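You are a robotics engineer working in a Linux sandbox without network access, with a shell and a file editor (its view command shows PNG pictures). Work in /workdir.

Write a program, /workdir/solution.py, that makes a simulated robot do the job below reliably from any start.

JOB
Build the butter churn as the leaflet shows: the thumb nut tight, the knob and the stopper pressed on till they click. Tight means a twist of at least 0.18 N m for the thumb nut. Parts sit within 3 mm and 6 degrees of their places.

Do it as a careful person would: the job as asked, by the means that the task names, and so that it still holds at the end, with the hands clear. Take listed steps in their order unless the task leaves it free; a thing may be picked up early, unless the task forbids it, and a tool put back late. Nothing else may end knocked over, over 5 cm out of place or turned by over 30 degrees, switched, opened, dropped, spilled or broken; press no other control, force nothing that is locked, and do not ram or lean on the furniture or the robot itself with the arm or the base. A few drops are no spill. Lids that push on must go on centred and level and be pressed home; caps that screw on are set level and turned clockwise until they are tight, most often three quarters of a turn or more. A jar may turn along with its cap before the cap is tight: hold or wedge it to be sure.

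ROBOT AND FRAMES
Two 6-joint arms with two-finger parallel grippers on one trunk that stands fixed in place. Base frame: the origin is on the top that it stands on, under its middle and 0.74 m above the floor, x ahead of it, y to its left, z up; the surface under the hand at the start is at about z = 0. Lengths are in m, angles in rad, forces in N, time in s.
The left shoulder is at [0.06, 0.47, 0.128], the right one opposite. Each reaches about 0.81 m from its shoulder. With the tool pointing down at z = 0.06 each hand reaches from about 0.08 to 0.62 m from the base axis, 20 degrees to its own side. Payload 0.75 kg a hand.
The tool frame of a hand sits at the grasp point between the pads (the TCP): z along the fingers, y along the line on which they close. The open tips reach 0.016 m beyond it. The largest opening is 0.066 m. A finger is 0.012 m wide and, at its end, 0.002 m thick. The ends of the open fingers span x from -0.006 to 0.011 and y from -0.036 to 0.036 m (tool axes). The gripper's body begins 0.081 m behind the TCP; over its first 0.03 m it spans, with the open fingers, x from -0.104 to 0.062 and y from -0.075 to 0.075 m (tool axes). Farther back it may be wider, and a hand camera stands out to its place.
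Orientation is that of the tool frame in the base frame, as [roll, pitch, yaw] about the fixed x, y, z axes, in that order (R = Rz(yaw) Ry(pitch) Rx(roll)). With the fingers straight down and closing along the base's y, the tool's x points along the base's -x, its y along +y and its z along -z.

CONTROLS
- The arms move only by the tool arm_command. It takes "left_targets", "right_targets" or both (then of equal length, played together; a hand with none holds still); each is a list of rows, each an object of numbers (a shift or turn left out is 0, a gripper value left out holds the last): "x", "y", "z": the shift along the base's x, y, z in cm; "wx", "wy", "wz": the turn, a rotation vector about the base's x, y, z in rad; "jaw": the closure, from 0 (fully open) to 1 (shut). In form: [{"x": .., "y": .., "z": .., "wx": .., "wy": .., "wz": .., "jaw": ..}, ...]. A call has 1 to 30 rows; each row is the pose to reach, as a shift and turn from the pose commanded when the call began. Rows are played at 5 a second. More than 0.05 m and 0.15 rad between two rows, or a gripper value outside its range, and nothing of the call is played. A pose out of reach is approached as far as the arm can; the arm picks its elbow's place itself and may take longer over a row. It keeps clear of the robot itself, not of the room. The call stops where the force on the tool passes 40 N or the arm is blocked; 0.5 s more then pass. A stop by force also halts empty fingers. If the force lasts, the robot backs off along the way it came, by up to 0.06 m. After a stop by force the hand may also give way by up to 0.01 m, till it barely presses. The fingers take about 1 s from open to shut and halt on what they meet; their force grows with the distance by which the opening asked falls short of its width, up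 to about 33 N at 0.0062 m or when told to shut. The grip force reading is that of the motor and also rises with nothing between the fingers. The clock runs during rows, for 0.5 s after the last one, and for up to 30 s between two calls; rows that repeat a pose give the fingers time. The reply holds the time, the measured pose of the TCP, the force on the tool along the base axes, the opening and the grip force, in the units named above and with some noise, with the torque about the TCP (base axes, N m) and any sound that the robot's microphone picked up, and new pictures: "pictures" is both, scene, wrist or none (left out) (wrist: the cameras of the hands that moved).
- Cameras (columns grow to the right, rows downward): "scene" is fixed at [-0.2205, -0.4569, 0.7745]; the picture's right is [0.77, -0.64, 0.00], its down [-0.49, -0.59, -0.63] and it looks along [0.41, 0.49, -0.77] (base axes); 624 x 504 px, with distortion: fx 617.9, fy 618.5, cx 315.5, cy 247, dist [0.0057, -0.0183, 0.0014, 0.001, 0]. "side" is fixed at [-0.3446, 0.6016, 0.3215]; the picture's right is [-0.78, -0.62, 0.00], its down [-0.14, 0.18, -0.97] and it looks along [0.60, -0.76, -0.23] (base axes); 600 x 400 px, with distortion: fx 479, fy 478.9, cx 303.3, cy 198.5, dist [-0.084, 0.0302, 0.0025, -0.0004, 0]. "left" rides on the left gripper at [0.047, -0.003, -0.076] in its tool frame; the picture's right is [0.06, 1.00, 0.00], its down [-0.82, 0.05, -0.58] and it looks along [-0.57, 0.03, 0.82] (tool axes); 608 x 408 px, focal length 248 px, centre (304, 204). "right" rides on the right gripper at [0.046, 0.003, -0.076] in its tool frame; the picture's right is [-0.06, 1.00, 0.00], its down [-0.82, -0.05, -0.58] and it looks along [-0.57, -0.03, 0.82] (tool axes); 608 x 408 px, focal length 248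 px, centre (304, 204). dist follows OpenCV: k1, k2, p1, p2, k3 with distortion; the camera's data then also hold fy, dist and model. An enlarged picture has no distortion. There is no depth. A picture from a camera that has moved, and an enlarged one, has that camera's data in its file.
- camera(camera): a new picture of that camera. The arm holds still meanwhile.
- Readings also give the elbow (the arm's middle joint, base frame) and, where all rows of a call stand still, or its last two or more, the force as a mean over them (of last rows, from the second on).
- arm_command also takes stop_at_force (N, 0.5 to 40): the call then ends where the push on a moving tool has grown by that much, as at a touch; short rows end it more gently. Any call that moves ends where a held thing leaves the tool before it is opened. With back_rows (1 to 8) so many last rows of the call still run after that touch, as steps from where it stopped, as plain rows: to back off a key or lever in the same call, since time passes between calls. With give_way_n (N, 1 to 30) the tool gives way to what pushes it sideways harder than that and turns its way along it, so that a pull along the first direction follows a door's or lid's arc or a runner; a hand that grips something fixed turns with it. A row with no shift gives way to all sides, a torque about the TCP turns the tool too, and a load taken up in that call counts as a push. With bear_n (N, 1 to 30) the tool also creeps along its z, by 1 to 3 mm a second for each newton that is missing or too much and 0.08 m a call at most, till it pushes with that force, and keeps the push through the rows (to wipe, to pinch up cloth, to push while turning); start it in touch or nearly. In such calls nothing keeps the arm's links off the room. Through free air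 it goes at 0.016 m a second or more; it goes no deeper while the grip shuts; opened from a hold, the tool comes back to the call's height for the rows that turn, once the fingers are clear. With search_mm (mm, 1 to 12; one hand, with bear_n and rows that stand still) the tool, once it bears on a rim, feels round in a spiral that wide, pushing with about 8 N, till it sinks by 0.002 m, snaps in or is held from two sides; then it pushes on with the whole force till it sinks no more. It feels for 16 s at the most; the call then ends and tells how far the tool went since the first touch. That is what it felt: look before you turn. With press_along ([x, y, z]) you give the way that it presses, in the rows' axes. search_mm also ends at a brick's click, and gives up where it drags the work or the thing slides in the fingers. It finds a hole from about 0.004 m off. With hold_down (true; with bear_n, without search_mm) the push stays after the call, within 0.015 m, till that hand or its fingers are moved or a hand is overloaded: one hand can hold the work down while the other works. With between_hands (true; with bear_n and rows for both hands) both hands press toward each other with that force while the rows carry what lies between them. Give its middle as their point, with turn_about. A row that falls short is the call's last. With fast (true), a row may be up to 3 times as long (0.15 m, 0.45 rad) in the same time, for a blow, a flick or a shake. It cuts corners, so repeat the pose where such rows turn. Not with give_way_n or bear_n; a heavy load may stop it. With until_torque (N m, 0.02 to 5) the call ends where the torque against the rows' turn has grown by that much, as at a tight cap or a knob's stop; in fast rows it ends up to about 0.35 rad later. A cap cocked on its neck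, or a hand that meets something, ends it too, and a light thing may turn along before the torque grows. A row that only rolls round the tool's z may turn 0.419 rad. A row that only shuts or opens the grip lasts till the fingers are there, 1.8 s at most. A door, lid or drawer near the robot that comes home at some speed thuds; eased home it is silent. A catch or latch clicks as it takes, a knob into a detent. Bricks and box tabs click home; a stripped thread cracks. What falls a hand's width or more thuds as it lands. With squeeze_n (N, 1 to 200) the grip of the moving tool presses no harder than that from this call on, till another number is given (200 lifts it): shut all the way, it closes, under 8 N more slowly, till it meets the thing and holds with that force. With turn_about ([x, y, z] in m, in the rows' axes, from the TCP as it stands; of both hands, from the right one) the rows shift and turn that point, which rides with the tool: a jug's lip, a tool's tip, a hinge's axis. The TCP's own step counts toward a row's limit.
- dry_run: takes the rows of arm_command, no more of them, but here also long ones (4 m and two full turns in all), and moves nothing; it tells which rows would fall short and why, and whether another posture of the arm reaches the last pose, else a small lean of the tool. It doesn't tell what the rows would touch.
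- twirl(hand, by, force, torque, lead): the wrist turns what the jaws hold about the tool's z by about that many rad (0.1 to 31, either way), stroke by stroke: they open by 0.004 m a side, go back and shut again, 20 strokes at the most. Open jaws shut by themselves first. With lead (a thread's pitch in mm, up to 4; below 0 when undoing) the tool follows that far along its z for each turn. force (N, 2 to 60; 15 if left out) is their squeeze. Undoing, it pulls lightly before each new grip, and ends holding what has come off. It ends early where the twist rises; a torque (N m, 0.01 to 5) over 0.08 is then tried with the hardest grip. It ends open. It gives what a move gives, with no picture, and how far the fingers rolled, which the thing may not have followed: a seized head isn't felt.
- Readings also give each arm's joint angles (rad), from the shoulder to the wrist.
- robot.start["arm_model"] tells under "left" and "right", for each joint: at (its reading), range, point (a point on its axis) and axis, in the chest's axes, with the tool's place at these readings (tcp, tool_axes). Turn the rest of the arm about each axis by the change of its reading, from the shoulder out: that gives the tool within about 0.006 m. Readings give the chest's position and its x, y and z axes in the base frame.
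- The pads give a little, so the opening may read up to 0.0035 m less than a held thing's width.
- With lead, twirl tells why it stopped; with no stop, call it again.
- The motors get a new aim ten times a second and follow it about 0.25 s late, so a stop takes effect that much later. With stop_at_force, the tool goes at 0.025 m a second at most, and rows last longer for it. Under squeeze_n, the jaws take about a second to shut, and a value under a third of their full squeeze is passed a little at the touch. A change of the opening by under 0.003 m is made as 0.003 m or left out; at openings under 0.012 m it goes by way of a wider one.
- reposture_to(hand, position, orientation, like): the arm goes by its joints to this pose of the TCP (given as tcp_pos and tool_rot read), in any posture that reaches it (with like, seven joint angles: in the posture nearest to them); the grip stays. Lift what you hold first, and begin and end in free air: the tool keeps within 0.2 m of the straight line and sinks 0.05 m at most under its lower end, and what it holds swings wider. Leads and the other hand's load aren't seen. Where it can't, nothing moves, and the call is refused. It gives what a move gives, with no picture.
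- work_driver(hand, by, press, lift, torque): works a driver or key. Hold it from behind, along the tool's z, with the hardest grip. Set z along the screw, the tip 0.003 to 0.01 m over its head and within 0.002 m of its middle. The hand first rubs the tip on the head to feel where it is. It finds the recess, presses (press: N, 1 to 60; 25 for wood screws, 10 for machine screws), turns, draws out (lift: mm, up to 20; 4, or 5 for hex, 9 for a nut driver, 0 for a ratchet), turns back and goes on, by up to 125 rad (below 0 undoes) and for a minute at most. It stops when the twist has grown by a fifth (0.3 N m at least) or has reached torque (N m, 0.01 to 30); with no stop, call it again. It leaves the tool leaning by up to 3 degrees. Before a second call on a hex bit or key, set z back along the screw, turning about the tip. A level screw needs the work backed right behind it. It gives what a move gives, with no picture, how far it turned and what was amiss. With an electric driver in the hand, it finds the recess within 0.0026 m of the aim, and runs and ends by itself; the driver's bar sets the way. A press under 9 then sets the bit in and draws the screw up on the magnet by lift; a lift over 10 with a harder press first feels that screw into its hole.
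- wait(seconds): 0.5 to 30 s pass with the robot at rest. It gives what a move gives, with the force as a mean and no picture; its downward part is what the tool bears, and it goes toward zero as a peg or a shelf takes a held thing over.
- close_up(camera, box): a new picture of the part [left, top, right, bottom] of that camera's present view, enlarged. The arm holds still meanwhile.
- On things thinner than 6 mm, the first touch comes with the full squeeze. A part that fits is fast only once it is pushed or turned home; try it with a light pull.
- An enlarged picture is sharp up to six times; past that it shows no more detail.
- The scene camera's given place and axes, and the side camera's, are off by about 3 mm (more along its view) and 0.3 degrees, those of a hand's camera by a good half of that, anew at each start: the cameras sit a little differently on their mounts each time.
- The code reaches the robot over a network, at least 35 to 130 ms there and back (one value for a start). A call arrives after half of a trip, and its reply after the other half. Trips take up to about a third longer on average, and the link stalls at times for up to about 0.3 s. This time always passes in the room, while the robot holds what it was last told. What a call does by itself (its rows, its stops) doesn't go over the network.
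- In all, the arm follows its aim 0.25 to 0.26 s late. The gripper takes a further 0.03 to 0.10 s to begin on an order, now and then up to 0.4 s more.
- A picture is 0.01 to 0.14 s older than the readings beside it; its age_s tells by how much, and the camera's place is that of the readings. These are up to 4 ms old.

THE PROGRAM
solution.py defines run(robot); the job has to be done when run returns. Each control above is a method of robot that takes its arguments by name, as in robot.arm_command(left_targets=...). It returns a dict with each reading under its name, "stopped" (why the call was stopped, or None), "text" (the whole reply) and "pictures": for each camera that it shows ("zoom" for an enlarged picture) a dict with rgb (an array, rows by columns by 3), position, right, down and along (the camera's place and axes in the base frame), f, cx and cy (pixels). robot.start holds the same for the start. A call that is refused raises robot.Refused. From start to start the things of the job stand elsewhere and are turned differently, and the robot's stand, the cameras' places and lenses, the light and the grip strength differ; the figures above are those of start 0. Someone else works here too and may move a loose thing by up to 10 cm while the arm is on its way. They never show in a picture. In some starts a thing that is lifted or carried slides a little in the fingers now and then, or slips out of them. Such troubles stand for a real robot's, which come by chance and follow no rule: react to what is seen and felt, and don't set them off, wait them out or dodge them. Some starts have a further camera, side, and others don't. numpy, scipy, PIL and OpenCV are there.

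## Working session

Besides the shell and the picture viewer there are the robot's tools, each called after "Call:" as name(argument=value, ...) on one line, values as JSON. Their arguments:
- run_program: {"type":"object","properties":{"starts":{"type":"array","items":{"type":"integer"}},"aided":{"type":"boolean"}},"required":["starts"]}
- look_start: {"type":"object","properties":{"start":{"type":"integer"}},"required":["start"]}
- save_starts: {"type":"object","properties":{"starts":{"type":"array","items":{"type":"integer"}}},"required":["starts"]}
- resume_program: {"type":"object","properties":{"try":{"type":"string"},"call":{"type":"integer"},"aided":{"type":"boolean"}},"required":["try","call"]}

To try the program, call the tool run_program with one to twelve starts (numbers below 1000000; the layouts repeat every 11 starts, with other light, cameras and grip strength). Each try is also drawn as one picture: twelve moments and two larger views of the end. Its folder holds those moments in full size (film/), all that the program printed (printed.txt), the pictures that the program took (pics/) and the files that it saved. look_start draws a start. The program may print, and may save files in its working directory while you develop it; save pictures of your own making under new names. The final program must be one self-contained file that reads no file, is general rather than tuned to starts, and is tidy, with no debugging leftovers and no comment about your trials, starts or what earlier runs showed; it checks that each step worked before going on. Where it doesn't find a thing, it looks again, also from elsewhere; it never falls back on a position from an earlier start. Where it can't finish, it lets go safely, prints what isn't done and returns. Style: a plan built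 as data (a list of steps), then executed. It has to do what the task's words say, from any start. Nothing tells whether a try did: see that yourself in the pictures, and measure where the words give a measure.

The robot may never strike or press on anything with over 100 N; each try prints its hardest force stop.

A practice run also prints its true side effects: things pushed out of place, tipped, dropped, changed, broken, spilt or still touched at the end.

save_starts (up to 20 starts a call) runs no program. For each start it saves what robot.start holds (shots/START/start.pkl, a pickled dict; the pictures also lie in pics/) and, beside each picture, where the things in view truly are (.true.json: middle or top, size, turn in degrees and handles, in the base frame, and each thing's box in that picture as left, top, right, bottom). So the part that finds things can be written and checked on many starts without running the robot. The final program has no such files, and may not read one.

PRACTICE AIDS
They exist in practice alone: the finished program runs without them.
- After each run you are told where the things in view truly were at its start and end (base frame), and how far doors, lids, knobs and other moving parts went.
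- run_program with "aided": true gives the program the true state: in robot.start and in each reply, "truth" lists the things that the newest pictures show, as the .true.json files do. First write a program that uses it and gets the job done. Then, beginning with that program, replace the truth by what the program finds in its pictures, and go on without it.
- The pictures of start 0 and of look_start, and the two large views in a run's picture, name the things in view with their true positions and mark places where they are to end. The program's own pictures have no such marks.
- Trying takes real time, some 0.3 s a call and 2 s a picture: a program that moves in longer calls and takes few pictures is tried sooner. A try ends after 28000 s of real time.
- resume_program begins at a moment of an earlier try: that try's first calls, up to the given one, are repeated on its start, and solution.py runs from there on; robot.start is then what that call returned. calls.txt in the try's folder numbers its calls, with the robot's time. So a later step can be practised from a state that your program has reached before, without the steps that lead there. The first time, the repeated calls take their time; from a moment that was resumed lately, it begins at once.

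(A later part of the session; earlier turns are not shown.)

```bash
cd /workdir && cat src/f_hand.py src/g_plan.py src/d_parts.py
```

```text
# ---------------------------------------------------------------- hands and things

OFFSET_DOUBT = np.array([0.7, 0.7, 0.7, 3.0, 2.0, 3.0]) * DEG
FINGER_BALLS = np.array([(3, 1, 11, 6), (1, 4, -6, 11), (-2, 9, -30, 19), (-4, 12, -60, 25)]) * MM
BODY_BALLS = np.array([(0, 50, -98, 27), (0, -50, -98, 27), (0, 0, -110, 35), (44, 0, -90, 22), (-50, 0, -103, 24),
                       (-84, 0, -103, 24), (0, 0, -155, 42), (0, 0, -200, 45)]) * MM


class Snapshot:
    """A hand camera's frame at a past moment; it follows what is learnt about the joints' offsets."""

    def __init__(self, hand):
        self.hand, self.joints = hand, hand.joints

    @property
    def pose(self):
        return self.hand.chain.forward(self.joints + self.hand.offsets) @ inverse(self.hand.mount)


class Thing:
    """A part, known in the frame of the snapshot that showed it or of the hand that holds it.
    foot is the height at which it stands, stay the number of times it has moved, hinge a point about which it can lean."""

    def __init__(self, name, foot):
        self.name, self.shape, self.foot = name, SHAPES[name.split()[-1]], foot
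        self.frame = self.local = self.hinge = None
        self.stay = 0

    @property
    def pose(self):
        placed = self.frame.pose @ self.local
        return placed if isinstance(self.frame, Hand) or self.hinge is not None else upright(placed, self.shape.face)

    @property
    def centre(self):
        return apply(self.pose, self.shape.face)

    @property
    def is_level(self):
        """Whether the rim of its foot, as last seen, is all at one height."""
        radii, heights = self.shape.outline.T
        return np.linalg.norm((self.frame.pose @ self.local)[:2, 2]) * radii[heights == heights.min()].max() < 2.4 * MM

    def place(self, frame, placed):
        self.frame, self.local = frame, inverse(frame.pose) @ placed

    def surroundings(self, margin, lowest=0.0):
        """Points on a cylinder round the thing, from a height up."""
        circle = disc(self.shape.radius + margin)
        return apply(self.pose, [(x, y, z) for x, y in circle for z in (lowest, self.shape.height + margin / 2)])


class Hand(Arm):
    """An arm with its gripper and camera. mount is the tool's pose in the camera's frame."""

    def __init__(self, link, side):
        super().__init__(link, side)
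        view = View(link.robot.start["pictures"][side])
        self.given_mount = inverse(view.given) @ self.pose
        self.mount = refine(view, Fingers(self.opening), self.given_mount, [2 * MM] * 3 + [0.004] * 3, 16).pose
        self.focal, self.size = view.focal[0], view.size
        self.sightings = []
        self.held = None

    def box_round(self, points):
        points = apply(self.mount @ inverse(self.pose), points)
        pixels = np.clip(points[:, :2] / np.maximum(points[:, 2:], 1e-3) * self.focal + self.size / 2, 0, self.size)
        size = self.size * np.clip((np.ptp(pixels, axis=0) / self.size).max(), 1 / 6, 1)
        corner = np.clip((pixels.min(0) + pixels.max(0) - size) / 2, 0, self.size - size)
        return [int(value) for value in np.r_[corner, corner + size]]

    def look(self, points=None):
        """A new view, enlarged as far as still shows these points."""
        box = None if points is None else self.box_round(points)
        if box is None or box[2] - box[0] > 0.85 * self.size[0]:
            view = View(self.link.call("camera", camera=self.side)["pictures"][self.side])
        else:
            view = View(self.link.call("close_up", camera=self.side, box=box)["pictures"]["zoom"])
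        joints = self.chain.solve(view.given @ self.given_mount, self.joints)
        self.joints = self.joints if joints is None else joints
        view.frame = Snapshot(self)
        view.cover([apply(self.mount, outline) for outline in Fingers(self.opening).outlines])
        return view

    def note(self, thing):
        """Learns from a thing that was just seen standing at its height."""
        self.sightings.append((thing.frame.joints, thing.local, thing.shape, thing.foot, (thing.name, thing.stay)))
        del self.sightings[:-60]
        self.calibrate()

    def calibrate(self):
        """Finds the joint offsets with which the sightings stand upright, at their heights and each in one place."""
        stays = sorted({sighting[-1] for sighting in self.sightings})
        places = np.zeros((len(stays), 2))
        for outlier in (np.inf, 10, 4, 3):
            stiffness = np.r_[OFFSET_DOUBT ** -2, np.full(places.size, 1e-3)]
            normal, pull = np.diag(stiffness), stiffness * np.r_[self.offsets, np.zeros(places.size)]
            for joints, local, shape, foot, stay in self.sightings:
                index = stays.index(stay)
                tool, jacobian = self.chain.forward(joints + self.offsets, True)
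                camera = tool @ inverse(self.mount)
                point, axis = apply(camera @ local, shape.face), (camera @ local)[:3, 2]
                slopes = np.zeros((5, len(pull)))
                slopes[:3, :6] = jacobian[:3] + np.cross(jacobian[3:].T, point - tool[:3, 3]).T
                slopes[3:, :6] = np.cross(jacobian[3:].T, axis).T[:2]
                slopes[:2, 6 + 2 * index:8 + 2 * index] = -np.eye(2)
                ray, distance = unit(point - camera[:3, 3]), np.linalg.norm(point - camera[:3, 3])
                blur = (0.1 * MM + 0.0007 * distance) / max([*shape.face_radii, 6 * MM])
                weights = np.eye(5) / (2 * blur + 0.2 * DEG)
                weights[:3, :3] = ((np.eye(3) - np.outer(ray, ray)) / (0.7 * MM + 0.003 * distance)
                                   + np.outer(ray, ray) / (0.8 * MM + (blur + 0.003) * distance))
                error = weights @ np.r_[point - np.r_[places[index], foot + shape.face[2]], axis[:2]]
                slopes = weights @ slopes
                trust = 1 / (1 + error @ error / outlier ** 2)
                normal += trust * slopes.T @ slopes
                pull += trust * slopes.T @ error
            step = np.linalg.solve(normal, -pull)
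            self.offsets = self.offsets + step[:6]
            places += step[6:].reshape(-1, 2)

    def balls(self, joints=None, opening=None):
        """Centres and radii of balls that fill the hand, its forearm and what it holds."""
        joints = (self.joints if joints is None else joints) + self.offsets
        finger = FINGER_BALLS + [0, (self.opening if opening is None else opening) / 2, 0, 0]
        balls = np.vstack([finger, finger * [1, -1, 1, 1], BODY_BALLS])
        if self.held:
            creases = self.held.shape.creases
            points = apply(self.held.local, np.vstack([creases[::len(creases) // 40, :3], np.zeros(3)]))
            balls = np.vstack([balls, np.c_[points, np.full(len(points), 2 * MM)]])
        balls[:, :3] = apply(self.chain.forward(joints), balls[:, :3])
        forearm = np.linspace(self.chain.joint_point(joints, 2), self.chain.joint_point(joints, 4), 7)
        return np.vstack([balls, np.c_[forearm, np.full(7, 35 * MM)]])


# ---------------------------------------------------------------- the plan (lengths in mm, angles in degrees)

@dataclass(frozen=True)
class Grip:
    """How a part is taken: the height of the fingertips over its foot, its width there, the leans and sways of the
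    hand in order of choice, and, if they matter, the hand's possible yaws and its best one from the part's heading."""
    tips: float
    width: float
    leans: tuple = (18, 24, 12, 6, 0, -10)
    yaws: tuple = ()
    facing: float = None
    sways: tuple = (0,)
    squeeze: float = 20
    pad: float = 2.5


@dataclass(frozen=True)
class Survey:
    """A hand finds parts, the plainest first, from lookouts that are given as x and the distance to its own side."""
    hand: str
    parts: tuple
    lookouts: tuple
    kind = "survey"


@dataclass(frozen=True)
class Shift:
    """The pot is slid by its rim, if need be, to within the x and y where both hands reach it well."""
    hand: str
    low: tuple
    high: tuple
    kind = "shift"


@dataclass(frozen=True)
class Gate:
    """A close fit: the part that sets its place, the height at which it begins, how well a part has to be centred on
    it and how deep it goes before it counts as in. If the held part hides much of the guide, the stack is followed
    by a landmark, and the guide itself only if enough of it peeps out."""
    guide: str
    height: float
    tolerance: float = 0.8
    depth: float = 3.5
    landmark: str = None
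    peeps: bool = False


@dataclass(frozen=True)
class Step:
    """A part goes through its gates to a seat with its foot at a height over the table, radius from the guide's axis.
    It is let go drop above that. key is its angle to the shaft's flats, heading the way it had best point.
    To see the stack, the hand first stands ahead of it or beside it."""
    part: str
    hand: str
    grip: Grip
    foot: float
    gates: tuple
    radius: float = 0.0
    drop: float = 1.0
    key: float = None
    heading: float = None
    ahead: float = 25.0
    beside: float = 0.0
    kind: str = "set"


ACROSS_FLATS = tuple(range(30, 360, 60))
DASHER = Grip(15.5, 26.2, yaws=ACROSS_FLATS)
CRANK = Grip(3, 24, (24, 18, 12), (0, 10, 20, 25), 15, (0, 3, 6, 9), 33)
SHOULDER = Gate("shaft", 145)
STUD = Gate("shaft", 174, 0.6, landmark="lid")
PIN = Gate("crank", 168.5, depth=6.5, landmark="lid", peeps=True)
TRAY_LOOKOUTS = ((150, 240), (250, 280), (190, 150), (200, 360), (280, 130), (270, 380))
POT_LOOKOUTS = ((200, 50), (230, 130), (230, -40), (290, 40), (170, 170))
TRAYS = {"left": Survey("left", ("lid", "lower dasher", "upper dasher", "stopper"), TRAY_LOOKOUTS),
         "right": Survey("right", ("nut", "crank", "bush", "spacer", "knob", "shaft", "washer"), TRAY_LOOKOUTS)}
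RECENTRE_POT = Shift("right", (186, -74), (240, 3))

PLAN = [
    TRAYS["left"],
    Survey("right", ("pot",), POT_LOOKOUTS),
    TRAYS["right"],
    Shift("right", (193, -66), (232, -5)),
    Step("shaft", "right", Grip(100, 12, (0, 5, 10), ACROSS_FLATS, squeeze=33), 20, (Gate("pot", 37),), drop=0, ahead=0),
    RECENTRE_POT,
    Step("lower dasher", "left", DASHER, 42.5, (SHOULDER,), drop=35, key=0, ahead=45),
    Step("spacer", "right", Grip(4, 24), 66.5, (SHOULDER,), drop=22),
    Step("upper dasher", "left", DASHER, 80.5, (SHOULDER,), drop=3, key=0, ahead=45),
    Step("lid", "left", Grip(19.5, 34, (20, 25, 15), tuple(range(0, 360, 10)), 50), 107.5,
         (Gate("shaft", 145, 1.5), Gate("pot", 115.6, 1.0, landmark="shaft")), heading=25, ahead=0, beside=125),
    Step("bush", "right", Grip(13, 30), 123.7, (SHOULDER, Gate("lid", 135.5))),
    Step("stopper", "left", Grip(14, 24), 114.5, (Gate("lid", 124.5),), radius=34.6, drop=2, kind="press"),
    Step("crank", "right", CRANK, 145, (Gate("shaft", 156),), key=30),
    Step("washer", "right", Grip(-2, 22, squeeze=33), 157, (replace(STUD, peeps=True),), drop=8),
    Step("nut", "right", Grip(5.5, 28.8, (0, 9, 18, 24), pad=0.5), 160, (STUD,), kind="screw"),
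    Step("knob", "right", Grip(14, 23), 155, (PIN,), radius=55, drop=4, kind="press"),
]

# The heights at which the parts stand at first, and the radius and height of the holders that some stand on.
FEET = {"pot": 0, "shaft": 4, "lower dasher": 4, "spacer": 4, "upper dasher": 4, "lid": 4, "bush": 4, "stopper": 4,
        "crank": 4, "washer": 14, "nut": 4, "knob": 4}
HOLDERS = {"shaft": (17, 22), "washer": (8, 17)}
LOOKOUT_HEIGHT = 225
REST = (200, 300, 240)


def ring(bore, radius, height, outer=0.6, inner=0.5):
    return [(bore + inner, 0), (radius - outer, 0), (radius, outer), (radius, height - outer), (radius - outer, height),
            (bore + inner, height), (bore, height - inner), (bore, inner)]


GREY = ((0, 360), (0, 0.25), (0.15, 1))
SHAPES = {
    "pot": Shape([(0, 0), (70, 0), (70, 11.5), (67, 14.5), (52, 14.5), (52, 110), (52.25, 115.6), (50.1, 115.6),
                  (50.1, 18), (10.6, 18), (10.6, 36), (6.2, 36), (5.2, 35), (5.2, 18), (0, 18)], (115.6, 52.25, 50.1)),
    "shaft": Shape([(0, 18), (10, 18), (10, 22), (3, 22), (3, 153), (2, 154), (0, 154)], (125,), GREY,
                   [(hexagon(12), 22, 125), (hexagon(8), 125, 136)], period=60 * DEG),
    "dasher": Shape([(0, 0), (13.1, 0), (13.1, 23), (12.1, 24), (0, 24)], (23.5, 13, 6.7), ((22, 52), (0.15, 0.68), (0.2, 1)),
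                    [(bar(12, 37, 5.5, k * 60 * DEG), 0, 12.5) for k in range(6)], [(hexagon(12.8), 0, 24)], 60 * DEG),
    "spacer": Shape(ring(7.3, 12, 14), (14, 11.9, 7.4), ((190, 245), (0.28, 1), (0.08, 1))),
    "lid": Shape([(10.4, 0), (47, 0), (49, 2), (49, 9), (56, 9), (56, 15), (54, 17), (17, 17), (17, 26.8), (15.8, 28),
                  (11.4, 28), (10.4, 27)], (15, 56), ((8, 36), (0.3, 0.9), (0.12, 1)),
                 holes=[(disc(9.2, 34.6), 0, 17)], period=360 * DEG),
    "bush": Shape([(7.3, 0), (8.9, 0), (9.9, 1), (9.9, 12), (15, 12), (15, 19.4), (14.4, 20), (7.3, 20)], (20, 15, 7.3),
                  ((0, 360), (0, 0.25), (0.3, 1))),
    "stopper": Shape([(0, 0), (7, 0), (8.5, 1.5), (8.5, 10), (12, 10), (12, 22.5), (10.5, 24), (0, 24)], (22.5, 12),
                     ((100, 150), (0.33, 1), (0.08, 1))),
    "crank": Shape([(0, 0), (12, 0), (12, 11.4), (11.4, 12), (0, 12)], (12, 12, 4.5), ((-15, 14), (0.42, 1), (0.12, 1)),
                   [([(7, -7.4), (58.5, -7.4), (61.7, -6.1), (63, -2.9), (63, 2.9), (61.7, 6.1), (58.5, 7.4), (7, 7.4)], 2, 10),
                    (disc(3, 55), 10, 23.5)], [(hexagon(8.5, 0), 0, 12)], 360 * DEG),
    "washer": Shape(ring(3.5, 11, 3, 0.5), (2.7, 11, 3.7), GREY),
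    "nut": Shape([(3.3, 0), (7.6, 0), (7.6, 4), (14.4, 4), (14.4, 15), (3.3, 15)], (15, 14.4, 3.3),
                 ((32, 58), (0.5, 1), (0.15, 1))),
    "knob": Shape([(0, 0), (8.8, 0), (9.2, 6.5), (11.5, 20.8), (11.5, 28.5), (8.9, 34), (0, 34)], (27, 11.5),
                  ((0, 360), (0, 0.4), (0, 0.38))),
}


class Fingers:
    """The two fingers at an opening, in the tool's frame: their outline and its sharp stretches."""

    OUTLINE = np.array([(8.3, 0, 16), (-1.3, 0, 16), (-30, 7, -72), (0, 90, -80), (23, 60, -40), (23, 30, -40),
                        (16.5, 21, -26), (8.3, 1.8, 16)]) * MM
    LINES = np.array([[(8.3, 0, 15.9), (-1.3, 0, 15.9)], [(-1.3, 0, 16), (-22.8, 5.3, -50)],
                      [(8.3, 1.8, 16), (14.5, 15.7, -15)]]) * MM
    face = np.zeros(3)

    def __init__(self, opening):
        self.outlines = [(self.OUTLINE + [0, opening / 2, 0]) * [1, side, 1] for side in (1, -1)]
        self.lines = np.vstack([(self.LINES + [0, opening / 2, 0]) * [1, side, 1] for side in (1, -1)])

    def edges(self, eye):
        return np.vstack([Shape.stroke(start, end, 0.7 * MM) for start, end in self.lines])
```

```bash
cd /workdir && sed -n 295,320p src/i_build.py; cat src/e_vision.py
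```

```text
            points = np.vstack([points, landmark.surroundings(2 * MM, landmark.shape.face[2])])
        view = self.hand.look(points)
        self.watch_held(view)
        alone, spin = self.touching and landmark.hinge is not None, 0.0 if landmark.name == "lid" else 4 * DEG
        seen = any(self.bench.see(view, landmark, span, 1 * MM, 0.5 * DEG, spin, alone) for span in (3.5 * MM, 8 * MM))
        if not (seen or self.touching or self.bench.see(view, self.bench.base, 8 * MM, 1 * MM, 0.5 * DEG)):
            raise Setback(f"the {landmark.name} isn't seen under the {thing.name}")
        if self.gate.peeps:
            self.watch_guide(view)

    def watch_guide(self, view):
        """Finds what peeps out of the guide. With the seat off its axis, that only tells how it has turned."""
        guide, known = self.guide, self.guide.pose
        if self.bench.see(view, guide, 2 * MM, 1 * MM, 0.5 * DEG, 12 * DEG, alone=True) and self.step.radius:
            x, y, _ = apply(inverse(known), self.seat(self.gate.height * MM)[:3, 3])
            guide.place(view.frame, spun(known, np.arctan2(y, x)))

    def line_up(self, height, tolerance, above):
        self.align(lambda: self.carry(height), lambda: self.thing.local[:3, 3], self.watch_both, tolerance, above)

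    def rub(self, size, fading, count):
        """Leans on the part a little and stirs it round."""
        self.hand.shake(self.hand.command + 0.006 * np.eye(6)[1], size, 60 * DEG, fading, count)

    def pass_gate(self, gate):
        """Sets the part in line, pushes it gently into the fit, and rubs it round on the rim if it doesn't go in."""


# ---------------------------------------------------------------- pictures

class View:
    """A picture with its camera; things are given by their poses in the camera's frame."""

    def __init__(self, picture):
        self.rgb = picture["rgb"]
        axes = np.stack([picture["right"], picture["down"], picture["along"]], 1)
        self.given = pose(picture["position"], Rotation.from_matrix(axes).as_matrix())
        self.focal = np.array([picture["f"], picture.get("fy", picture["f"])])
        self.centre = np.array([picture["cx"], picture["cy"]]) - 0.5
        self.distortion = np.array(picture.get("dist", np.zeros(5)), float)
        self.size = np.array(self.rgb.shape[1::-1])
        self.free = np.ones(self.rgb.shape[:2], np.uint8)
        self.image = 16 * np.sqrt(self.rgb.astype(np.float32) + 4)
        self.tensor = gradient_tensor(self.image, 0.9)
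        self.layer_sets = {}
        self.faint = max(0.7, 2.0 * float(np.sqrt(np.median(self.tensor[..., 0] + self.tensor[..., 2]))))

    def project(self, points):
        flat = points[..., :2] / np.maximum(points[..., 2:], 1e-3)
        if self.distortion.any():
            k1, k2, p1, p2, k3 = self.distortion[:5]
            x, y = np.clip(flat[..., 0], -1.5, 1.5), np.clip(flat[..., 1], -1.5, 1.5)
            r2 = x * x + y * y
            radial = 1 + r2 * (k1 + r2 * (k2 + r2 * k3))
            flat = np.stack([x * radial + 2 * p1 * x * y + p2 * (r2 + 2 * x * x),
                             y * radial + p1 * (r2 + 2 * y * y) + 2 * p2 * x * y], -1)
        return flat * self.focal + self.centre

    def cover(self, outlines):
        """Leaves out what lies behind these outlines."""
        polygons = [np.round(self.project(outline)).astype(np.int32) for outline in outlines]
        for polygon in polygons:
            cv2.fillPoly(self.free, [polygon], 0)
        cv2.polylines(self.free, polygons, True, 0, int(4 + self.focal[0] / 120))

    def shows(self, pixels):
        inside = ((pixels > 2) & (pixels < self.size - 3)).all(-1)
        cells = np.clip(np.round(pixels), 0, self.size - 1).astype(int)
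        return inside & (self.free[cells[..., 1], cells[..., 0]] > 0)

    def sample(self, layer, pixels):
        pixels = pixels.astype(np.float32)
        return cv2.remap(layer, pixels[..., 0], pixels[..., 1], cv2.INTER_LINEAR, borderMode=cv2.BORDER_REPLICATE)

    def edge_strength(self, pixels, normals):
        """The contrast across lines with these normals, less the contrast along them."""
        xx, xy, yy = np.moveaxis(self.sample(self.tensor, pixels), -1, 0)
        across = normals[..., 0] ** 2 * xx + 2 * normals[..., 0] * normals[..., 1] * xy + normals[..., 1] ** 2 * yy
        return np.sqrt(np.maximum(across - 3 * (xx + yy - across), 0))

    def layers(self, size):
        """For each of 18 directions, the clearest edge across it in a square round each pixel, with a border."""
        if size not in self.layer_sets:
            layers = []
            for strength in directed_strengths(self.tensor):
                layer = np.where(self.free > 0, strength / (strength + 2 * self.faint), np.float32(0.25))
                layers.append(np.pad(cv2.dilate(layer, np.ones((size, size), np.uint8)), 1, constant_values=0.25))
            self.layer_sets[size] = np.array(layers)
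        return self.layer_sets[size]


def directed_strengths(tensor):
    xx, xy, yy = np.moveaxis(tensor, -1, 0)
    for angle in np.arange(18) * 10 * DEG:
        across = np.float32(np.cos(angle) ** 2 * xx + np.sin(2 * angle) * xy + np.sin(angle) ** 2 * yy)
        yield np.sqrt(np.maximum(across - 3 * (xx + yy - across), 0))


def gradient_tensor(image, blur):
    smooth = cv2.GaussianBlur(image, (0, 0), blur)
    dx, dy = (cv2.Scharr(smooth, cv2.CV_32F, *order) / 32 for order in ((1, 0), (0, 1)))
    return np.stack([(dx * dx).mean(-1), (dx * dy).mean(-1), (dy * dy).mean(-1)], -1)


def visible_edges(shape, placed, blinds=(), edges=None):
    """The edges of a shape, or those given, that the camera can see past the blinds, a list of (shape, pose, anchor).
    A blind with an anchor goes along as the shape's face moves from there."""
    edges = shape.edges(inverse(placed)[:3, 3]) if edges is None else edges
    for blind, where, anchor in blinds:
        where = where if anchor is None else shifted(where, apply(placed, shape.face) - anchor)
        if len(edges):
            edges = edges[~blind.hides(apply(inverse(where) @ placed, edges[:, :3]), inverse(where)[:3, 3])]
    return edges


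def trace(view, edges, placed):
    """Pixels and normals of the edges in a view, and which of them it shows."""
    points = apply(placed, edges[:, :3])
    pixels = view.project(points)
    along = view.project(points + 1e-4 * edges[:, 3:] @ placed[:3, :3].T) - pixels
    length = np.linalg.norm(along, axis=1) * points[:, 2] / view.focal[0] / 1e-4
    return pixels, unit(along[:, ::-1] * [1, -1]), view.shows(pixels) & (length > 0.15) & (points[:, 2] > 0.01)


def edge_matches(view, edges, placed, pivot, reach):
    """For each edge point the picture's edges along its normal, and how it moves with the pose's six freedoms."""
    pixels, normals, shown = trace(view, edges, placed)
    pixels, normals, points = pixels[shown], normals[shown], edges[shown, :3]
    if len(points) < 8:
        return None
    offsets = np.arange(-np.ceil(reach), np.ceil(reach) + 0.1, 0.5)
    probes = pixels[:, None] + offsets[:, None] * normals[:, None]
    strength = view.edge_strength(probes, normals[:, None]) * view.shows(probes)
    before, middle, after = strength[:, :-2], strength[:, 1:-1], strength[:, 2:]
    peaks = np.where((middle > before) & (middle >= after), middle, 0)
    peaks *= peaks > 0.25 * cv2.dilate(peaks, np.ones((1, 9), np.uint8))
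    best = np.argsort(-peaks, 1)[:, :5]
    places = offsets[1:-1] + 0.25 * (before - after) / np.minimum(before - 2 * middle + after, -1e-6)
    peaks, places = np.take_along_axis(peaks, best, 1), np.take_along_axis(places, best, 1)
    moves = [np.tile(axis, (len(points), 1)) for axis in np.eye(3)] + [np.cross(axis, points - pivot) for axis in np.eye(3)]
    slopes = [((view.project(apply(placed, points + 1e-5 * move)) - pixels) * normals).sum(1) / 1e-5 for move in moves]
    return np.where(peaks > 0, places, 0), peaks ** 2 / (peaks ** 2 + view.faint ** 2), np.stack(slopes, 1)


class Fit:
    """A pose, the share of the shape's edges in view that the picture bears out, their number, and their share of all."""

    def __init__(self, placed, score=0.0, count=0, share=0.0):
        self.pose, self.score, self.count, self.share = placed, score, count, share


def refine(view, shape, guess, doubt, reach=4.0, blinds=(), prior=None, pivot=None):
    """Moves a shape till its edges lie on the picture's. doubt holds the spreads (x, y, z and three turns about
    the pivot) by which it may differ from the prior pose; reach is how many pixels off the guess may be."""
    prior = guess if prior is None else prior
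    pivot = shape.face if pivot is None else pivot
    stiffness = np.diag(1 / np.square(doubt))
    millimetre = MM * view.focal[0] / max(apply(guess, pivot)[2], 0.02)
    finest = max(0.7, 0.1 * millimetre)
    placed = guess
    for lap, spreads in enumerate((np.geomspace(max(reach / 2, 1.7 * finest), 1.7 * finest, 8),
                                   finest * np.array([1.7, 1.4, 1.2, 1.2]), [finest] * 4)):
        if lap < 2:
            edges = visible_edges(shape, placed, blinds)
        matches = edge_matches(view, edges, placed, pivot, 2.5 * spreads[0] + 1)
        if matches is None:
            return Fit(guess)
        places, strengths, slopes = matches
        back = inverse(placed) @ prior
        pull = np.r_[apply(back, pivot) - pivot, turn_vector(back[:3, :3])]
        step = np.zeros(6)
        for spread in spreads:
            weights = strengths * np.exp(-0.5 * ((places - (slopes @ step)[:, None]) / spread) ** 2)
            score = float(weights.max(1).mean())
            weights *= strengths / (weights.sum(1, keepdims=True) + 0.15)
            weights *= min(1.0, 80 / len(places)) / (spread ** 2 + (0.25 * millimetre) ** 2)
            step = np.linalg.solve(slopes.T @ (weights.sum(1)[:, None] * slopes) + stiffness,
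                                   slopes.T @ (weights * places).sum(1) + stiffness @ pull)
        placed = placed @ pose(pivot + step[:3], turn(step[3:])) @ pose(-pivot)
    return Fit(placed, score, len(places), len(places) / len(edges))


def face_matches(view, shape, guess, span, slack, keep):
    """Looks over the plane of a shape's face for its circles and colour, up to span from the guess and slack
    nearer or farther; gives the likeliest poses."""
    middle, radius = apply(guess, shape.face), shape.face_radii[0]
    distance = np.linalg.norm(middle)
    cell = max(min(radius / 22, 0.8 * MM), 0.7 * distance / view.focal[0], span / 280)
    steps = int(slack / distance * radius / cell + 0.5)
    scales = 1 + np.arange(-steps, steps + 1) * cell / radius
    border, half = int(radius * scales[-1] / cell) + 2, int(span / cell)
    ticks = np.arange(-half - border, half + border + 1) * cell
    pixels = view.project(apply(guess, np.stack([*np.meshgrid(ticks, ticks), np.zeros((len(ticks),) * 2)], -1) + shape.face))
    image = view.sample(cv2.GaussianBlur(view.image, (0, 0), max(0.3, 0.4 * cell * view.focal[0] / distance)), pixels)
    shown = cv2.erode(np.float32(view.shows(pixels)), np.ones((3, 3), np.uint8))
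    width = 2 * half + 1
    scores = np.zeros((len(scales), width, width), np.float32)
    for angle, strength in zip(np.arange(18) * 10 * DEG, directed_strengths(gradient_tensor(image, 0.8))):
        layer = np.float32(shown * strength / (strength + 2.5 * view.faint) + 0.12 * (1 - shown))
        spokes = np.outer(np.r_[shape.face_radii, -shape.face_radii], [np.cos(angle), np.sin(angle)]) / cell
        for score, scale in zip(scores, scales):
            for column, row in np.round(spokes * scale).astype(int) + border:
                score += layer[row:row + width, column:column + width]
    band = np.zeros((2 * border + 1,) * 2, np.float32)
    cv2.circle(band, (border, border), int(0.8 * radius / cell), 1.0, 1)
    likeness = cv2.filter2D(shown * shape.likeness(image ** 2 / 256 - 4) + 0.5 * (1 - shown), -1, band / band.sum())
    scores *= 0.1 + likeness[border:-border, border:-border]
    found = []
    for _ in range(keep):
        index, row, column = np.unravel_index(scores.argmax(), scores.shape)
        seen = apply(guess, shape.face + [(column - half) * cell, (row - half) * cell, 0])
        found.append((shifted(guess, seen / scales[index] - middle), shifted(guess, seen - middle)))
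        gap = 3 if span < 30 * MM else int(min(radius, 8 * MM) / cell)
        scores[:, max(row - gap, 0):row + gap + 1, max(column - gap, 0):column + gap + 1] = 0
    return found


def slide(view, shape, placed, span, spin, blinds, keep, hinge=None):
    """Shifts a shape sideways, or tips it about a hinge, and turns it about its axis; gives the best fits."""
    scale = view.focal[0] / max(apply(placed, UP * shape.height)[2], 0.03)
    step = max(min(span / 12, 1.5 * MM), 1.5 / scale, 0.25 * MM)
    layers = view.layers(2 * int(step * scale / 2) + 1)
    ticks = np.arange(-int(span / step), int(span / step) + 1) * step
    shifts = np.stack([*np.meshgrid(ticks, ticks), np.zeros((len(ticks),) * 2)], -1).reshape(-1, 3) @ placed[:3, :3].T
    notch = np.clip(1.3 * step / shape.radius, 1.5 * DEG, 5 * DEG)
    notches = int(min(spin, shape.period / 2) / notch + 0.5) if shape.period else 0
    angles = np.arange(-notches, notches + 1) * notch
    scores = np.zeros((len(angles), len(shifts)))
    for index, angle in enumerate(angles):
        if index % 7 == 0:
            edges = visible_edges(shape, spun(placed, angles[index:index + 7].mean()), blinds)
            edges = edges[::1 + len(edges) // 400]
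        _, normals, shown = trace(view, edges, spun(placed, angle))
        levers = 1.0 if hinge is None else (edges[shown, 2, None, None] - hinge[2]) / (shape.face - hinge)[2]
        pixels = view.project(apply(spun(placed, angle), edges[shown, :3])[:, None] + levers * shifts)
        cells = np.clip(pixels + 1.5, 0, view.size + 1).astype(int)
        bins = np.round(np.arctan2(normals[shown, 1], normals[shown, 0]) / (10 * DEG)).astype(int) % 18
        scores[index] = layers[bins[:, None], cells[..., 1], cells[..., 0]].sum(0) / (shown.sum() + 10)
    scores = scores.reshape(len(angles), len(ticks), len(ticks))
    found = []
    for _ in range(keep):
        index, row, column = np.unravel_index(scores.argmax(), scores.shape)
        shift = shifts[row * len(ticks) + column]
        moved = shifted(placed, shift) if hinge is None else tipped(placed, hinge, shape.face, shift)
        found.append(Fit(spun(moved, angles[index]), scores.max()))
        scores[np.abs(angles - angles[index]) < 4.5 * notch, max(row - 2, 0):row + 3, max(column - 2, 0):column + 3] = 0
    return found


def edge_search(view, shape, guess, span, blinds, keep):
    """Slides a shape over a wide area, tile by tile; gives the likeliest poses."""
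    tiles = int(np.ceil(span / (30 * MM)))
    ticks = (2 * np.arange(tiles) + 1 - tiles) * span / tiles
    fits = [fit for x in ticks for y in ticks for fit in slide(view, shape, guess @ pose([x, y, 0]), span / tiles, 0, blinds, 2)]
    return [fit.pose for fit in sorted(fits, key=lambda fit: -fit.score)[:keep]]


def hole_support(view, shape, placed, blinds):
    """How many points of the rims of a shape's hole the picture bears out, beyond those that it would by chance."""
    rims = shape.creases[shape.in_prism(shape.creases[:, :3], *shape.holes[0], 0.15 * MM)]
    rims = visible_edges(shape, placed, [*blinds, (shape, placed, None)], rims)
    matches = edge_matches(view, rims, placed, shape.face, 3) if len(rims) else None
    return 0.0 if matches is None else (matches[1].max(1) - 0.3).sum()


def colour_share(view, shape, placed):
    """How much of what shows of a shape's face has its colour."""
    pixels = view.project(apply(placed, np.c_[disc(0.8 * shape.face_radii[0]), np.zeros(24)] + shape.face))
    shown = view.shows(pixels)
    return shape.likeness(view.sample(view.rgb, pixels[None]))[0, shown].sum() / max(shown.sum(), 6)


def locate(view, shape, guess, span, slack, tilt, spin=0.0, blinds=(), keep=3, hinge=None):
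    """Fits of a shape up to span beside the guess, slack above or below it, tilt and spin away, the best first."""
    if span <= 8 * MM:
        starts = [(fit.pose, guess) for fit in slide(view, shape, guess, span, spin, blinds, keep, hinge) + [Fit(guess)]]
    else:
        if len(shape.face_radii):
            starts = [pair for pair in face_matches(view, shape, guess, span, slack, keep) if colour_share(view, shape, pair[0]) > 0.4]
        else:
            starts = [(start, start) for start in edge_search(view, shape, guess, span, blinds, keep)]
        if shape.period:
            starts = [(slide(view, shape, start, 1.5 * MM, spin, blinds, 1)[0].pose, prior) for start, prior in starts]
    doubt = [span / 2, span / 2, slack / 2, tilt, tilt, np.clip(spin / 2, 0.005, 0.1)]
    lever = 0.5 * shape.height * tilt + slack * shape.radius / guess[2, 3]
    fits = [refine(view, shape, start, doubt, 4 + view.focal[0] * lever / start[2, 3], blinds, pose(prior[:3, 3], start[:3, :3]))
            for start, prior in starts]
    return sorted(fits, key=lambda fit: -fit.score)
```

```bash
cd /workdir && cat src/a_head.py; cat dev.py; cat devtail.py; cat exp_inject.py; cat /tmp/ed.py
```

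```text
import itertools
from contextlib import suppress
from dataclasses import dataclass, replace

import numpy as np
import cv2
from scipy.spatial.transform import Rotation

MM = 1e-3
DEG = np.pi / 180
UP = np.array([0.0, 0.0, 1.0])


# ---------------------------------------------------------------- rigid motions

def turn(vector):
    return Rotation.from_rotvec(vector).as_matrix()


def turn_vector(matrix):
    return Rotation.from_matrix(matrix).as_rotvec()


def pose(position=(0, 0, 0), rotation=None):
    matrix = np.eye(4)
    matrix[:3, 3] = position
    if rotation is not None:
        matrix[:3, :3] = rotation
    return matrix


def inverse(matrix):
    return pose(-matrix[:3, :3].T @ matrix[:3, 3], matrix[:3, :3].T)


def apply(matrix, points):
    return np.asarray(points, float) @ matrix[:3, :3].T + matrix[:3, 3]


def shifted(matrix, shift):
    return pose(shift) @ matrix


def spun(matrix, angle):
    return matrix @ pose(rotation=turn(UP * angle))


def unit(vector):
    return vector / (np.linalg.norm(vector, axis=-1, keepdims=True) + 1e-12)


def wrap(angle, period=2 * np.pi):
    return (angle + period / 2) % period - period / 2


def swing(source, goal):
    """The shortest rotation that takes one direction to another."""
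    axis = np.cross(source, goal)
    return turn(unit(axis) * np.arctan2(np.linalg.norm(axis), source @ goal))


def heading(matrix):
    return np.arctan2(matrix[1, 0], matrix[0, 0])


def upright(matrix, pivot):
    """The same pose, tipped about one of its points till its z axis is vertical."""
    return pose(apply(matrix, pivot), swing(matrix[:3, 2], UP) @ matrix[:3, :3]) @ pose(-pivot)


def tipped(matrix, pivot, point, shift):
    """The same pose, tipped about one of its points so that another goes by a shift."""
    lever = matrix[:3, :3] @ (point - pivot)
    return pose(apply(matrix, pivot), swing(lever, lever + shift) @ matrix[:3, :3]) @ pose(-pivot)


def hand_rotation(yaw, lean=0.0, sway=0.0):
    """Fingers down, turned about the vertical, leant about the line on which they close and swayed along it."""
    return turn(UP * yaw) @ turn([-sway, 0, 0]) @ turn([0, lean, 0]) @ np.diag([-1.0, 1.0, -1.0])


def yaw_of(tool):
    return np.arctan2(-tool[0, 1], tool[1, 1])
import pickle,glob,time,sys,json,os
for f in sorted(glob.glob('/workdir/src/*.py'))+['/workdir/geo.py']: exec(compile(open(f).read(),f,'exec'))
from sheet import sheet
np.set_printoptions(suppress=True,linewidth=200,precision=3)
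I4=np.eye(4)
def folder(run,st): return f'/workdir/runs/{run:03d}_start{st}'
_L={}
def log(run,st):
    if (run,st) not in _L: _L[run,st]=pickle.load(open(folder(run,st)+'/log.pkl','rb'))
    return _L[run,st]
def picture(run,st,n,cam=None):
    files=sorted([f for f in glob.glob(folder(run,st)+'/pics/*.png') if '/000_' not in f],key=lambda f:int(f.split('/')[-1].split('_')[0]))
    f=files[[e['n'] for e in log(run,st)['log'] if e['name'] in('camera','close_up')].index(n)]
    return dict(json.load(open(f[:-3]+'json')),rgb=cv2.imread(f)[...,::-1].copy())
def view_of(run,st,f):
    v=View(picture(run,st,f['n'])); v.cover([apply(f['mount'],o) for o in Fingers(f['opening']).outlines]); return v
def shape_of(f): return SHAPES[f['name'].split()[-1]]
def blinds_of(f): return [(SHAPES[b[0]],b[1],b[2] if len(b)>2 else None) for b in f['blinds']]
def shown(run,st,n,k=1,draw=True):
    fs={f['name']:f for f in log(run,st)['fits'] if f['n']==n and f['count']}; img=None
    for f,col in zip(fs.values(),((0,255,0),(255,0,255),(0,255,255))):
        if draw: img=overlay(view_of(run,st,f),shape_of(f),f['pose'],blinds_of(f),img,col,k)
    return (f'{st}#{n} '+' '.join(f"{a[:7]} {f['score']:.2f}" for a,f in fs.items()), picture(run,st,n)['rgb'] if img is None else img)


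# ======== development tail
import pickle, time, traceback
_print, DEBUG = print, open('debug.txt', 'w')
def print(*a, **k):
    _print(*a, file=DEBUG, flush=True)
    if not str(a[0]).startswith((' ', '==', 'CHECK', 'PRESS', 'TWIRL')): _print(*a)
LOG, FITS, NOW = [], [], {"n": 0, "truth": {}, "pic": None, "step": ""}
NAMES = {'churn pot': 'pot', 'churn shaft': 'shaft', 'wooden dasher': 'dasher', 'blue spacer': 'spacer', 'churn lid': 'lid', 'white bush': 'bush',
         'red crank': 'crank', 'steel washer': 'washer', 'green stopper': 'stopper', 'thumb nut': 'nut', 'black knob': 'knob'}
_call, _match, _look, _run, _perform, _align, _lower = Link.call, Bench.match, Hand.look, run, Setting.perform, Task.align, Setting.lower
def _logged(s, name, **kw):
    NOW["n"] += 1
    r = _call(s, name, **kw)
    if "truth" in r and r.get("pictures"):
        NOW["truth"] = {}
        for t in r["truth"]:
            if t["name"] in NAMES: NOW["truth"].setdefault(NAMES[t["name"]], []).append(t)
    LOG.append(dict(n=NOW["n"], name=name, kw=kw, step=NOW["step"], r={k: v for k, v in r.items() if k != "pictures"}))
    if r.get("stopped"): print(f"   #{NOW['n']} STOPPED", r["stopped"])
    if "heard" in r: print(f"   #{NOW['n']} SOUND", r["heard"])
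    return r
Link.call = _logged
def _looked(s, points=None):
    v = _look(s, points); v.n = NOW["n"]; return v
Hand.look = _looked
def _matched(s, view, thing, guess, span, slack, tilt, spin, alone=False):
    f = _match(s, view, thing, guess, span, slack, tilt, spin, alone); h = view.frame.hand; cam = view.frame.pose; held = thing is h.held
    W = cam @ f.pose; d = (apply(W, thing.shape.face) - apply(guess, thing.shape.face)) / MM
    tr = NOW["truth"].get(thing.name.split()[-1], []); e = ""
    if tr and f.count:
        mid = apply(W, [0.027 * (thing.name == "crank"), 0, thing.shape.height / 2]); t = min(tr, key=lambda t: np.linalg.norm(mid - t["centre"]))
        e = f" err {np.round((mid - t['centre']) / MM).astype(int)} tilt {t['tilt']}/{np.arccos(min(W[2, 2], 1)) / DEG:.1f}"
        if thing.shape.period: e += f" yaw {wrap(heading(W) - (t['yaw'] + 30 * (thing.shape.period < 2)) * DEG, thing.shape.period) / DEG:.0f}"
    print(f"     #{view.n} {'held ' if held else ''}{thing.name} s{span / MM:.0f} {f.score:.2f}/{f.count}{'' if s.holds_up(thing, f) else ' NO'} d {np.round(d, 1) if f.count else ''}{e}")
    FITS.append(dict(n=view.n, name=thing.name, side=h.side, held=held, guess=inverse(cam) @ guess, pose=f.pose, score=f.score, count=f.count, cam=cam,
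                     args=(span, slack, tilt, spin), mount=h.mount, opening=h.opening, step=NOW["step"], joints=view.frame.joints, truth=tr,
                     blinds=[(k, p, a) for sh, p, a in s.blinds(view, thing, alone) for k in SHAPES if SHAPES[k] is sh]))
    return f
Bench.match = _matched
def _aligned(s, aim, point, watch, tolerance, above=0.0):
    def w():
        watch(); e = apply(aim(), point()) - apply(s.hand.pose, point())
        print(f"   align tol {tolerance / MM:.1f} miss {np.round(s.hand.miss(point(), aim())[:2] / MM, 1)} above {-e[2] / MM:.1f} rot {np.round(turn_vector(aim()[:3, :3] @ s.hand.pose[:3, :3].T) / DEG, 1)}")
    return _align(s, aim, point, w, tolerance, above)
_trim, _dip = Arm.trim, Arm.dip
def _trimmed(s, point, goal, tolerance):
    m, n = s.miss(point, goal), NOW["n"]; _trim(s, point, goal, tolerance)
    print(f"    trim {np.round(m[:2] / MM, 1)} -> {np.round(s.miss(point, goal)[:2] / MM, 1)} in {NOW['n'] - n}")
def _dipped(s, depth, *a, **k):
    q, z = s.joints, s.pose[2, 3]; r = _dip(s, depth, *a, **k)
    print(f"    dip {depth / MM:.1f} -> {(z - s.pose[2, 3]) / MM:.1f} dq {np.round((s.joints - q) * 1e3).astype(int)}"); return r
Arm.trim, Arm.dip = _trimmed, _dipped
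Task.align = _aligned
def _lowered(s, height):
    _lower(s, height)
    print(f"   lower to {height / MM:.1f} -> {s.height() / MM:.1f} F {s.hand.read('contact_force')}")
Setting.lower = _lowered
_gate, _shake = Setting.pass_gate, Arm.shake
def _gated(s, gate):
    n = NOW["n"]; _gate(s, gate); print(f"   GATE {s.thing.name}/{s.guide.name} passed by {gate.height - s.height() / MM:.1f} lat {np.linalg.norm((s.thing.pose - s.seat(0))[:2, 3]) / MM:.1f} in {NOW['n'] - n} calls")
def _shaken(s, command, size, stride, *a):
    z = s.pose[2, 3]; r = _shake(s, command, size, stride, *a)
    if stride < 3: print(f"    RUB sank {(z - s.pose[2, 3]) / MM:.1f}")
    return r
Setting.pass_gate, Arm.shake = _gated, _shaken
def save(tag, obj):
    link = obj.link if isinstance(obj, Bench) else obj.bench.link
    ids = {id(link): "link", **{id(v): k for k, v in SHAPES.items()}}
    class P(pickle.Pickler):
        def persistent_id(s, o):
            if isinstance(o, Step): return "step:" + o.part
            if isinstance(o, Grip): return "grip:" + next(p.part for p in PLAN if getattr(p, "grip", 0) is o)
            if isinstance(o, type) and globals().get(o.__name__) is o and o is not Rotation: return "class:" + o.__name__
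            return ids.get(id(o))
        def reducer_override(s, o):
            return (object.__new__, (type(o),), o.__dict__) if type(o) in (Bench, Hand, Thing, Snapshot, Chain) or isinstance(o, Task) else NotImplemented
    with open(f"state_{tag.replace(' ', '_')}_{NOW['n']}.pkl", "wb") as f: P(f).dump(obj)
def resume(robot, states, last=None):
    import base64, io
    n, part, data = min(states, key=lambda e: np.abs(np.array(e[0]) - np.r_[robot.start["left_tcp_pos"], robot.start["right_tcp_pos"]]).sum())[1:]
    bench = load(io.BytesIO(base64.b64decode(data)), robot, n); names = [getattr(p, "part", "") for p in PLAN]
    for t in bench.stack[1:]:
        foot = PLAN[names.index(t.name)].foot * MM; t.place(t.frame, shifted(t.pose, UP * (foot - t.foot))); t.foot = foot
    if bench.things["bush"] in bench.stack: bench.things["shaft"].hinge = None
    execute(bench, PLAN[names.index(part):last and names.index(last) + 1])
    for hand in bench.hands.values(): bench.rest(hand)
def load(file, robot, n):
    link = Link(robot); NOW["n"] = n
    class U(pickle.Unpickler):
        def persistent_load(s, k):
            kind, _, name = k.partition(":")
            if kind in ("step", "grip"):
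                p = next(p for p in PLAN if isinstance(p, Step) and p.part == name); return p if kind == "step" else p.grip
            return link if k == "link" else globals()[name] if kind == "class" else SHAPES[k]
    return U(file).load()
def _performed(s):
    NOW["step"] = s.thing.name
    print(f"== {s.thing.name} #{NOW['n']} t {s.bench.link.reading['clock']} offsets {np.round(s.hand.offsets / DEG, 1)}")
    s.hand.call("wait", seconds=0.5); save(s.thing.name, s.bench)
    try: _perform(s)
    except Setback as e: print(f"SETBACK {s.thing.name} #{NOW['n']}: {e}"); s.bench.link.call("camera", camera="scene"); raise
    print(f"   stance {np.round(np.array(s.stance or 0) / DEG)} place yaw {yaw_of(s.hand.pose) / DEG:.0f}")
Setting.perform = _performed
_seat, _stroke, _send, _survey, _slide, _choose = Setting.look_at_seat, Screwing.stroke, Arm.send, Bench.survey, Shifting.slide, Shifting.perform
def _seated(s):
    r = _seat(s); print("CHECK", s.thing.name, np.round((s.thing.pose - s.seat(s.thing.foot))[:3, 3] / MM, 1)); return r
def _stroked(s, *angle):
    r = _stroke(s, *angle); h = s.hand
    print("TWIRL", round(s.twist, 2), "yaw", round(yaw_of(h.pose) / DEG), "h", round(s.height() / MM, 1), "z", round(h.pose[2, 3] / MM, 1), "L", s.bench.other(h).read("tcp_pos"),
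          [(k, NOW["truth"][k][0]["centre"], NOW["truth"][k][0]["yaw"]) for k in ("nut", "crank") if k in NOW["truth"]]); return r
def _sent(s, commands, opening=None, **o):
    r = _send(s, commands, opening, **o)
    if "bear_n" in o: print("PRESS", o["bear_n"], s.read("tcp_pos"), s.read("contact_force"))
    return r
def _surveyed(s, step):
    print(f"== survey {step.hand} #{NOW['n']}"); _survey(s, step)
    missing = [n for n in step.parts if s.things[n].frame is None]
    if missing: print("MISSING", missing)
def _slid(s):
    print("SLIDE", s.hand.side, np.round(s.thing.centre / MM), np.round(s.way(10 * MM) / MM)); _slide(s)
def _shifted(s):
    try: _choose(s)
    except Setback as e: print(f"SETBACK shift #{NOW['n']}: {e}"); raise
Setting.look_at_seat, Screwing.stroke, Arm.send, Bench.survey, Shifting.slide, Shifting.perform = _seated, _stroked, _sent, _surveyed, _slid, _shifted
RESUME = None
def run(robot):
    np.set_printoptions(suppress=True)
    try: RESUME(robot) if RESUME else _run(robot)
    except Exception: print(traceback.format_exc())
    finally: print(f"end #{NOW['n']} t {LOG[-1]['r'].get('clock')}"); pickle.dump(dict(log=LOG, fits=FITS), open("log.pkl", "wb"))
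import random
class Skip(Exception): pass
DROPPED, RNG = set(), random.Random()
CHANCE = {"shaft": 0, "lid": 0.35, "bush": 0.4, "crank": 0.25, "lower dasher": 0.35, "upper dasher": 0.5, "spacer": 0.4, "stopper": 0.6, "washer": 0.6, "nut": 0.5, "knob": 0.3}
_hover, _carry = Setting.hover_over_stack, carry_out
def _hovered(s):
    bench, hand, thing = s.bench, s.hand, s.thing
    if thing.name not in DROPPED:
        DROPPED.add(thing.name)
        if RNG.random() < CHANCE[thing.name]:
            s.gate, s.touching = s.step.gates[0], False; s.choose_angle()
            path = bench.route(hand, s.stand_off(s.angle), None)[:29]
            k = RNG.randrange(len(path) // 4, len(path) - 1)
            rows = hand.rows(np.array(path[:k + 2]) + hand.band[:, 0])
            for r in rows[k:]: r["jaw"] = float(1 - (s.grip.width + 14) * MM / WIDEST)
            hand.call("arm_command", **{f"{hand.side}_targets": rows}); hand.forget_command(); hand.call("wait", seconds=1.5); hand.grip(0)
            at, found = hand.chain.forward(path[k])[:3, 3], []
            for cam in ("scene", hand.side):
                bench.link.call("camera", camera=cam); found += NOW["truth"].get(thing.name.split()[-1], [])
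            if thing.name.endswith("dasher"):
                other = bench.things["lower dasher" if thing.name[0] == "u" else "upper dasher"]
                if other.frame: found = [t for t in found if np.linalg.norm(np.array(t["centre"]) - apply(other.pose, UP * 0.012)) > 0.016]
            t = found[0] if found else None
            print("DROP", thing.name, NOW["n"], "from", np.round(at * 1e3), "to", t and (t["centre"], t["tilt"]))
            if t and t["tilt"] > 40 and not (t["tilt"] > 140 and thing.name in ("washer", "spacer")):
                hand.held = thing.frame = None; bench.holders["x" + thing.name] = (np.r_[t["centre"][:2], 0.03], 0.03)
                raise Skip(thing.name)
            raise Setback("let fall")
    _hover(s)
def _carried(task):
    try: return _carry(task)
    except Skip as e:
        print("SKIP", e)
        if str(e) in ("lid", "bush", "crank", "lower dasher"): return e
        side = task.hand.side; TRAYS[side] = replace(TRAYS[side], parts=tuple(p for p in TRAYS[side].parts if p != str(e)))
        if str(e) == "spacer": DROPPED.add("upper dasher"); STEP("upper dasher", foot=66.5, drop=17)
        if str(e) == "washer": STEP("nut", foot=157)
def STEP(part, **kw):
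    step = next(p for p in PLAN if getattr(p, "part", "") == part)
    for k, v in kw.items(): object.__setattr__(step, k, v)
Setting.hover_over_stack, carry_out = _hovered, _carried
TRIES = 5
def experiment(robot):
    RNG.seed(int(np.abs(robot.start["pictures"]["scene"]["position"]).sum() * 1e7))
    if RNG.random() < 0.6: print("LEANING NUT"); STEP("nut", grip=Grip(5.5, 28.8, (RNG.choice((9, 18, 24)),), pad=0.5))
    _run(robot)
RESUME = experiment
def sub(path, old, new, count=1):
    s = open(path).read()
    assert s.count(old) >= 1, (path, old)
    assert count != 1 or s.count(old) == 1, (path, old, s.count(old))
    open(path, 'w').write(s.replace(old, new))
H, B, P, A, F, V, D = ['/workdir/src/' + n + '.py' for n in ('h_bench', 'i_build', 'g_plan', 'b_arm', 'f_hand', 'e_vision', 'd_parts')]
```

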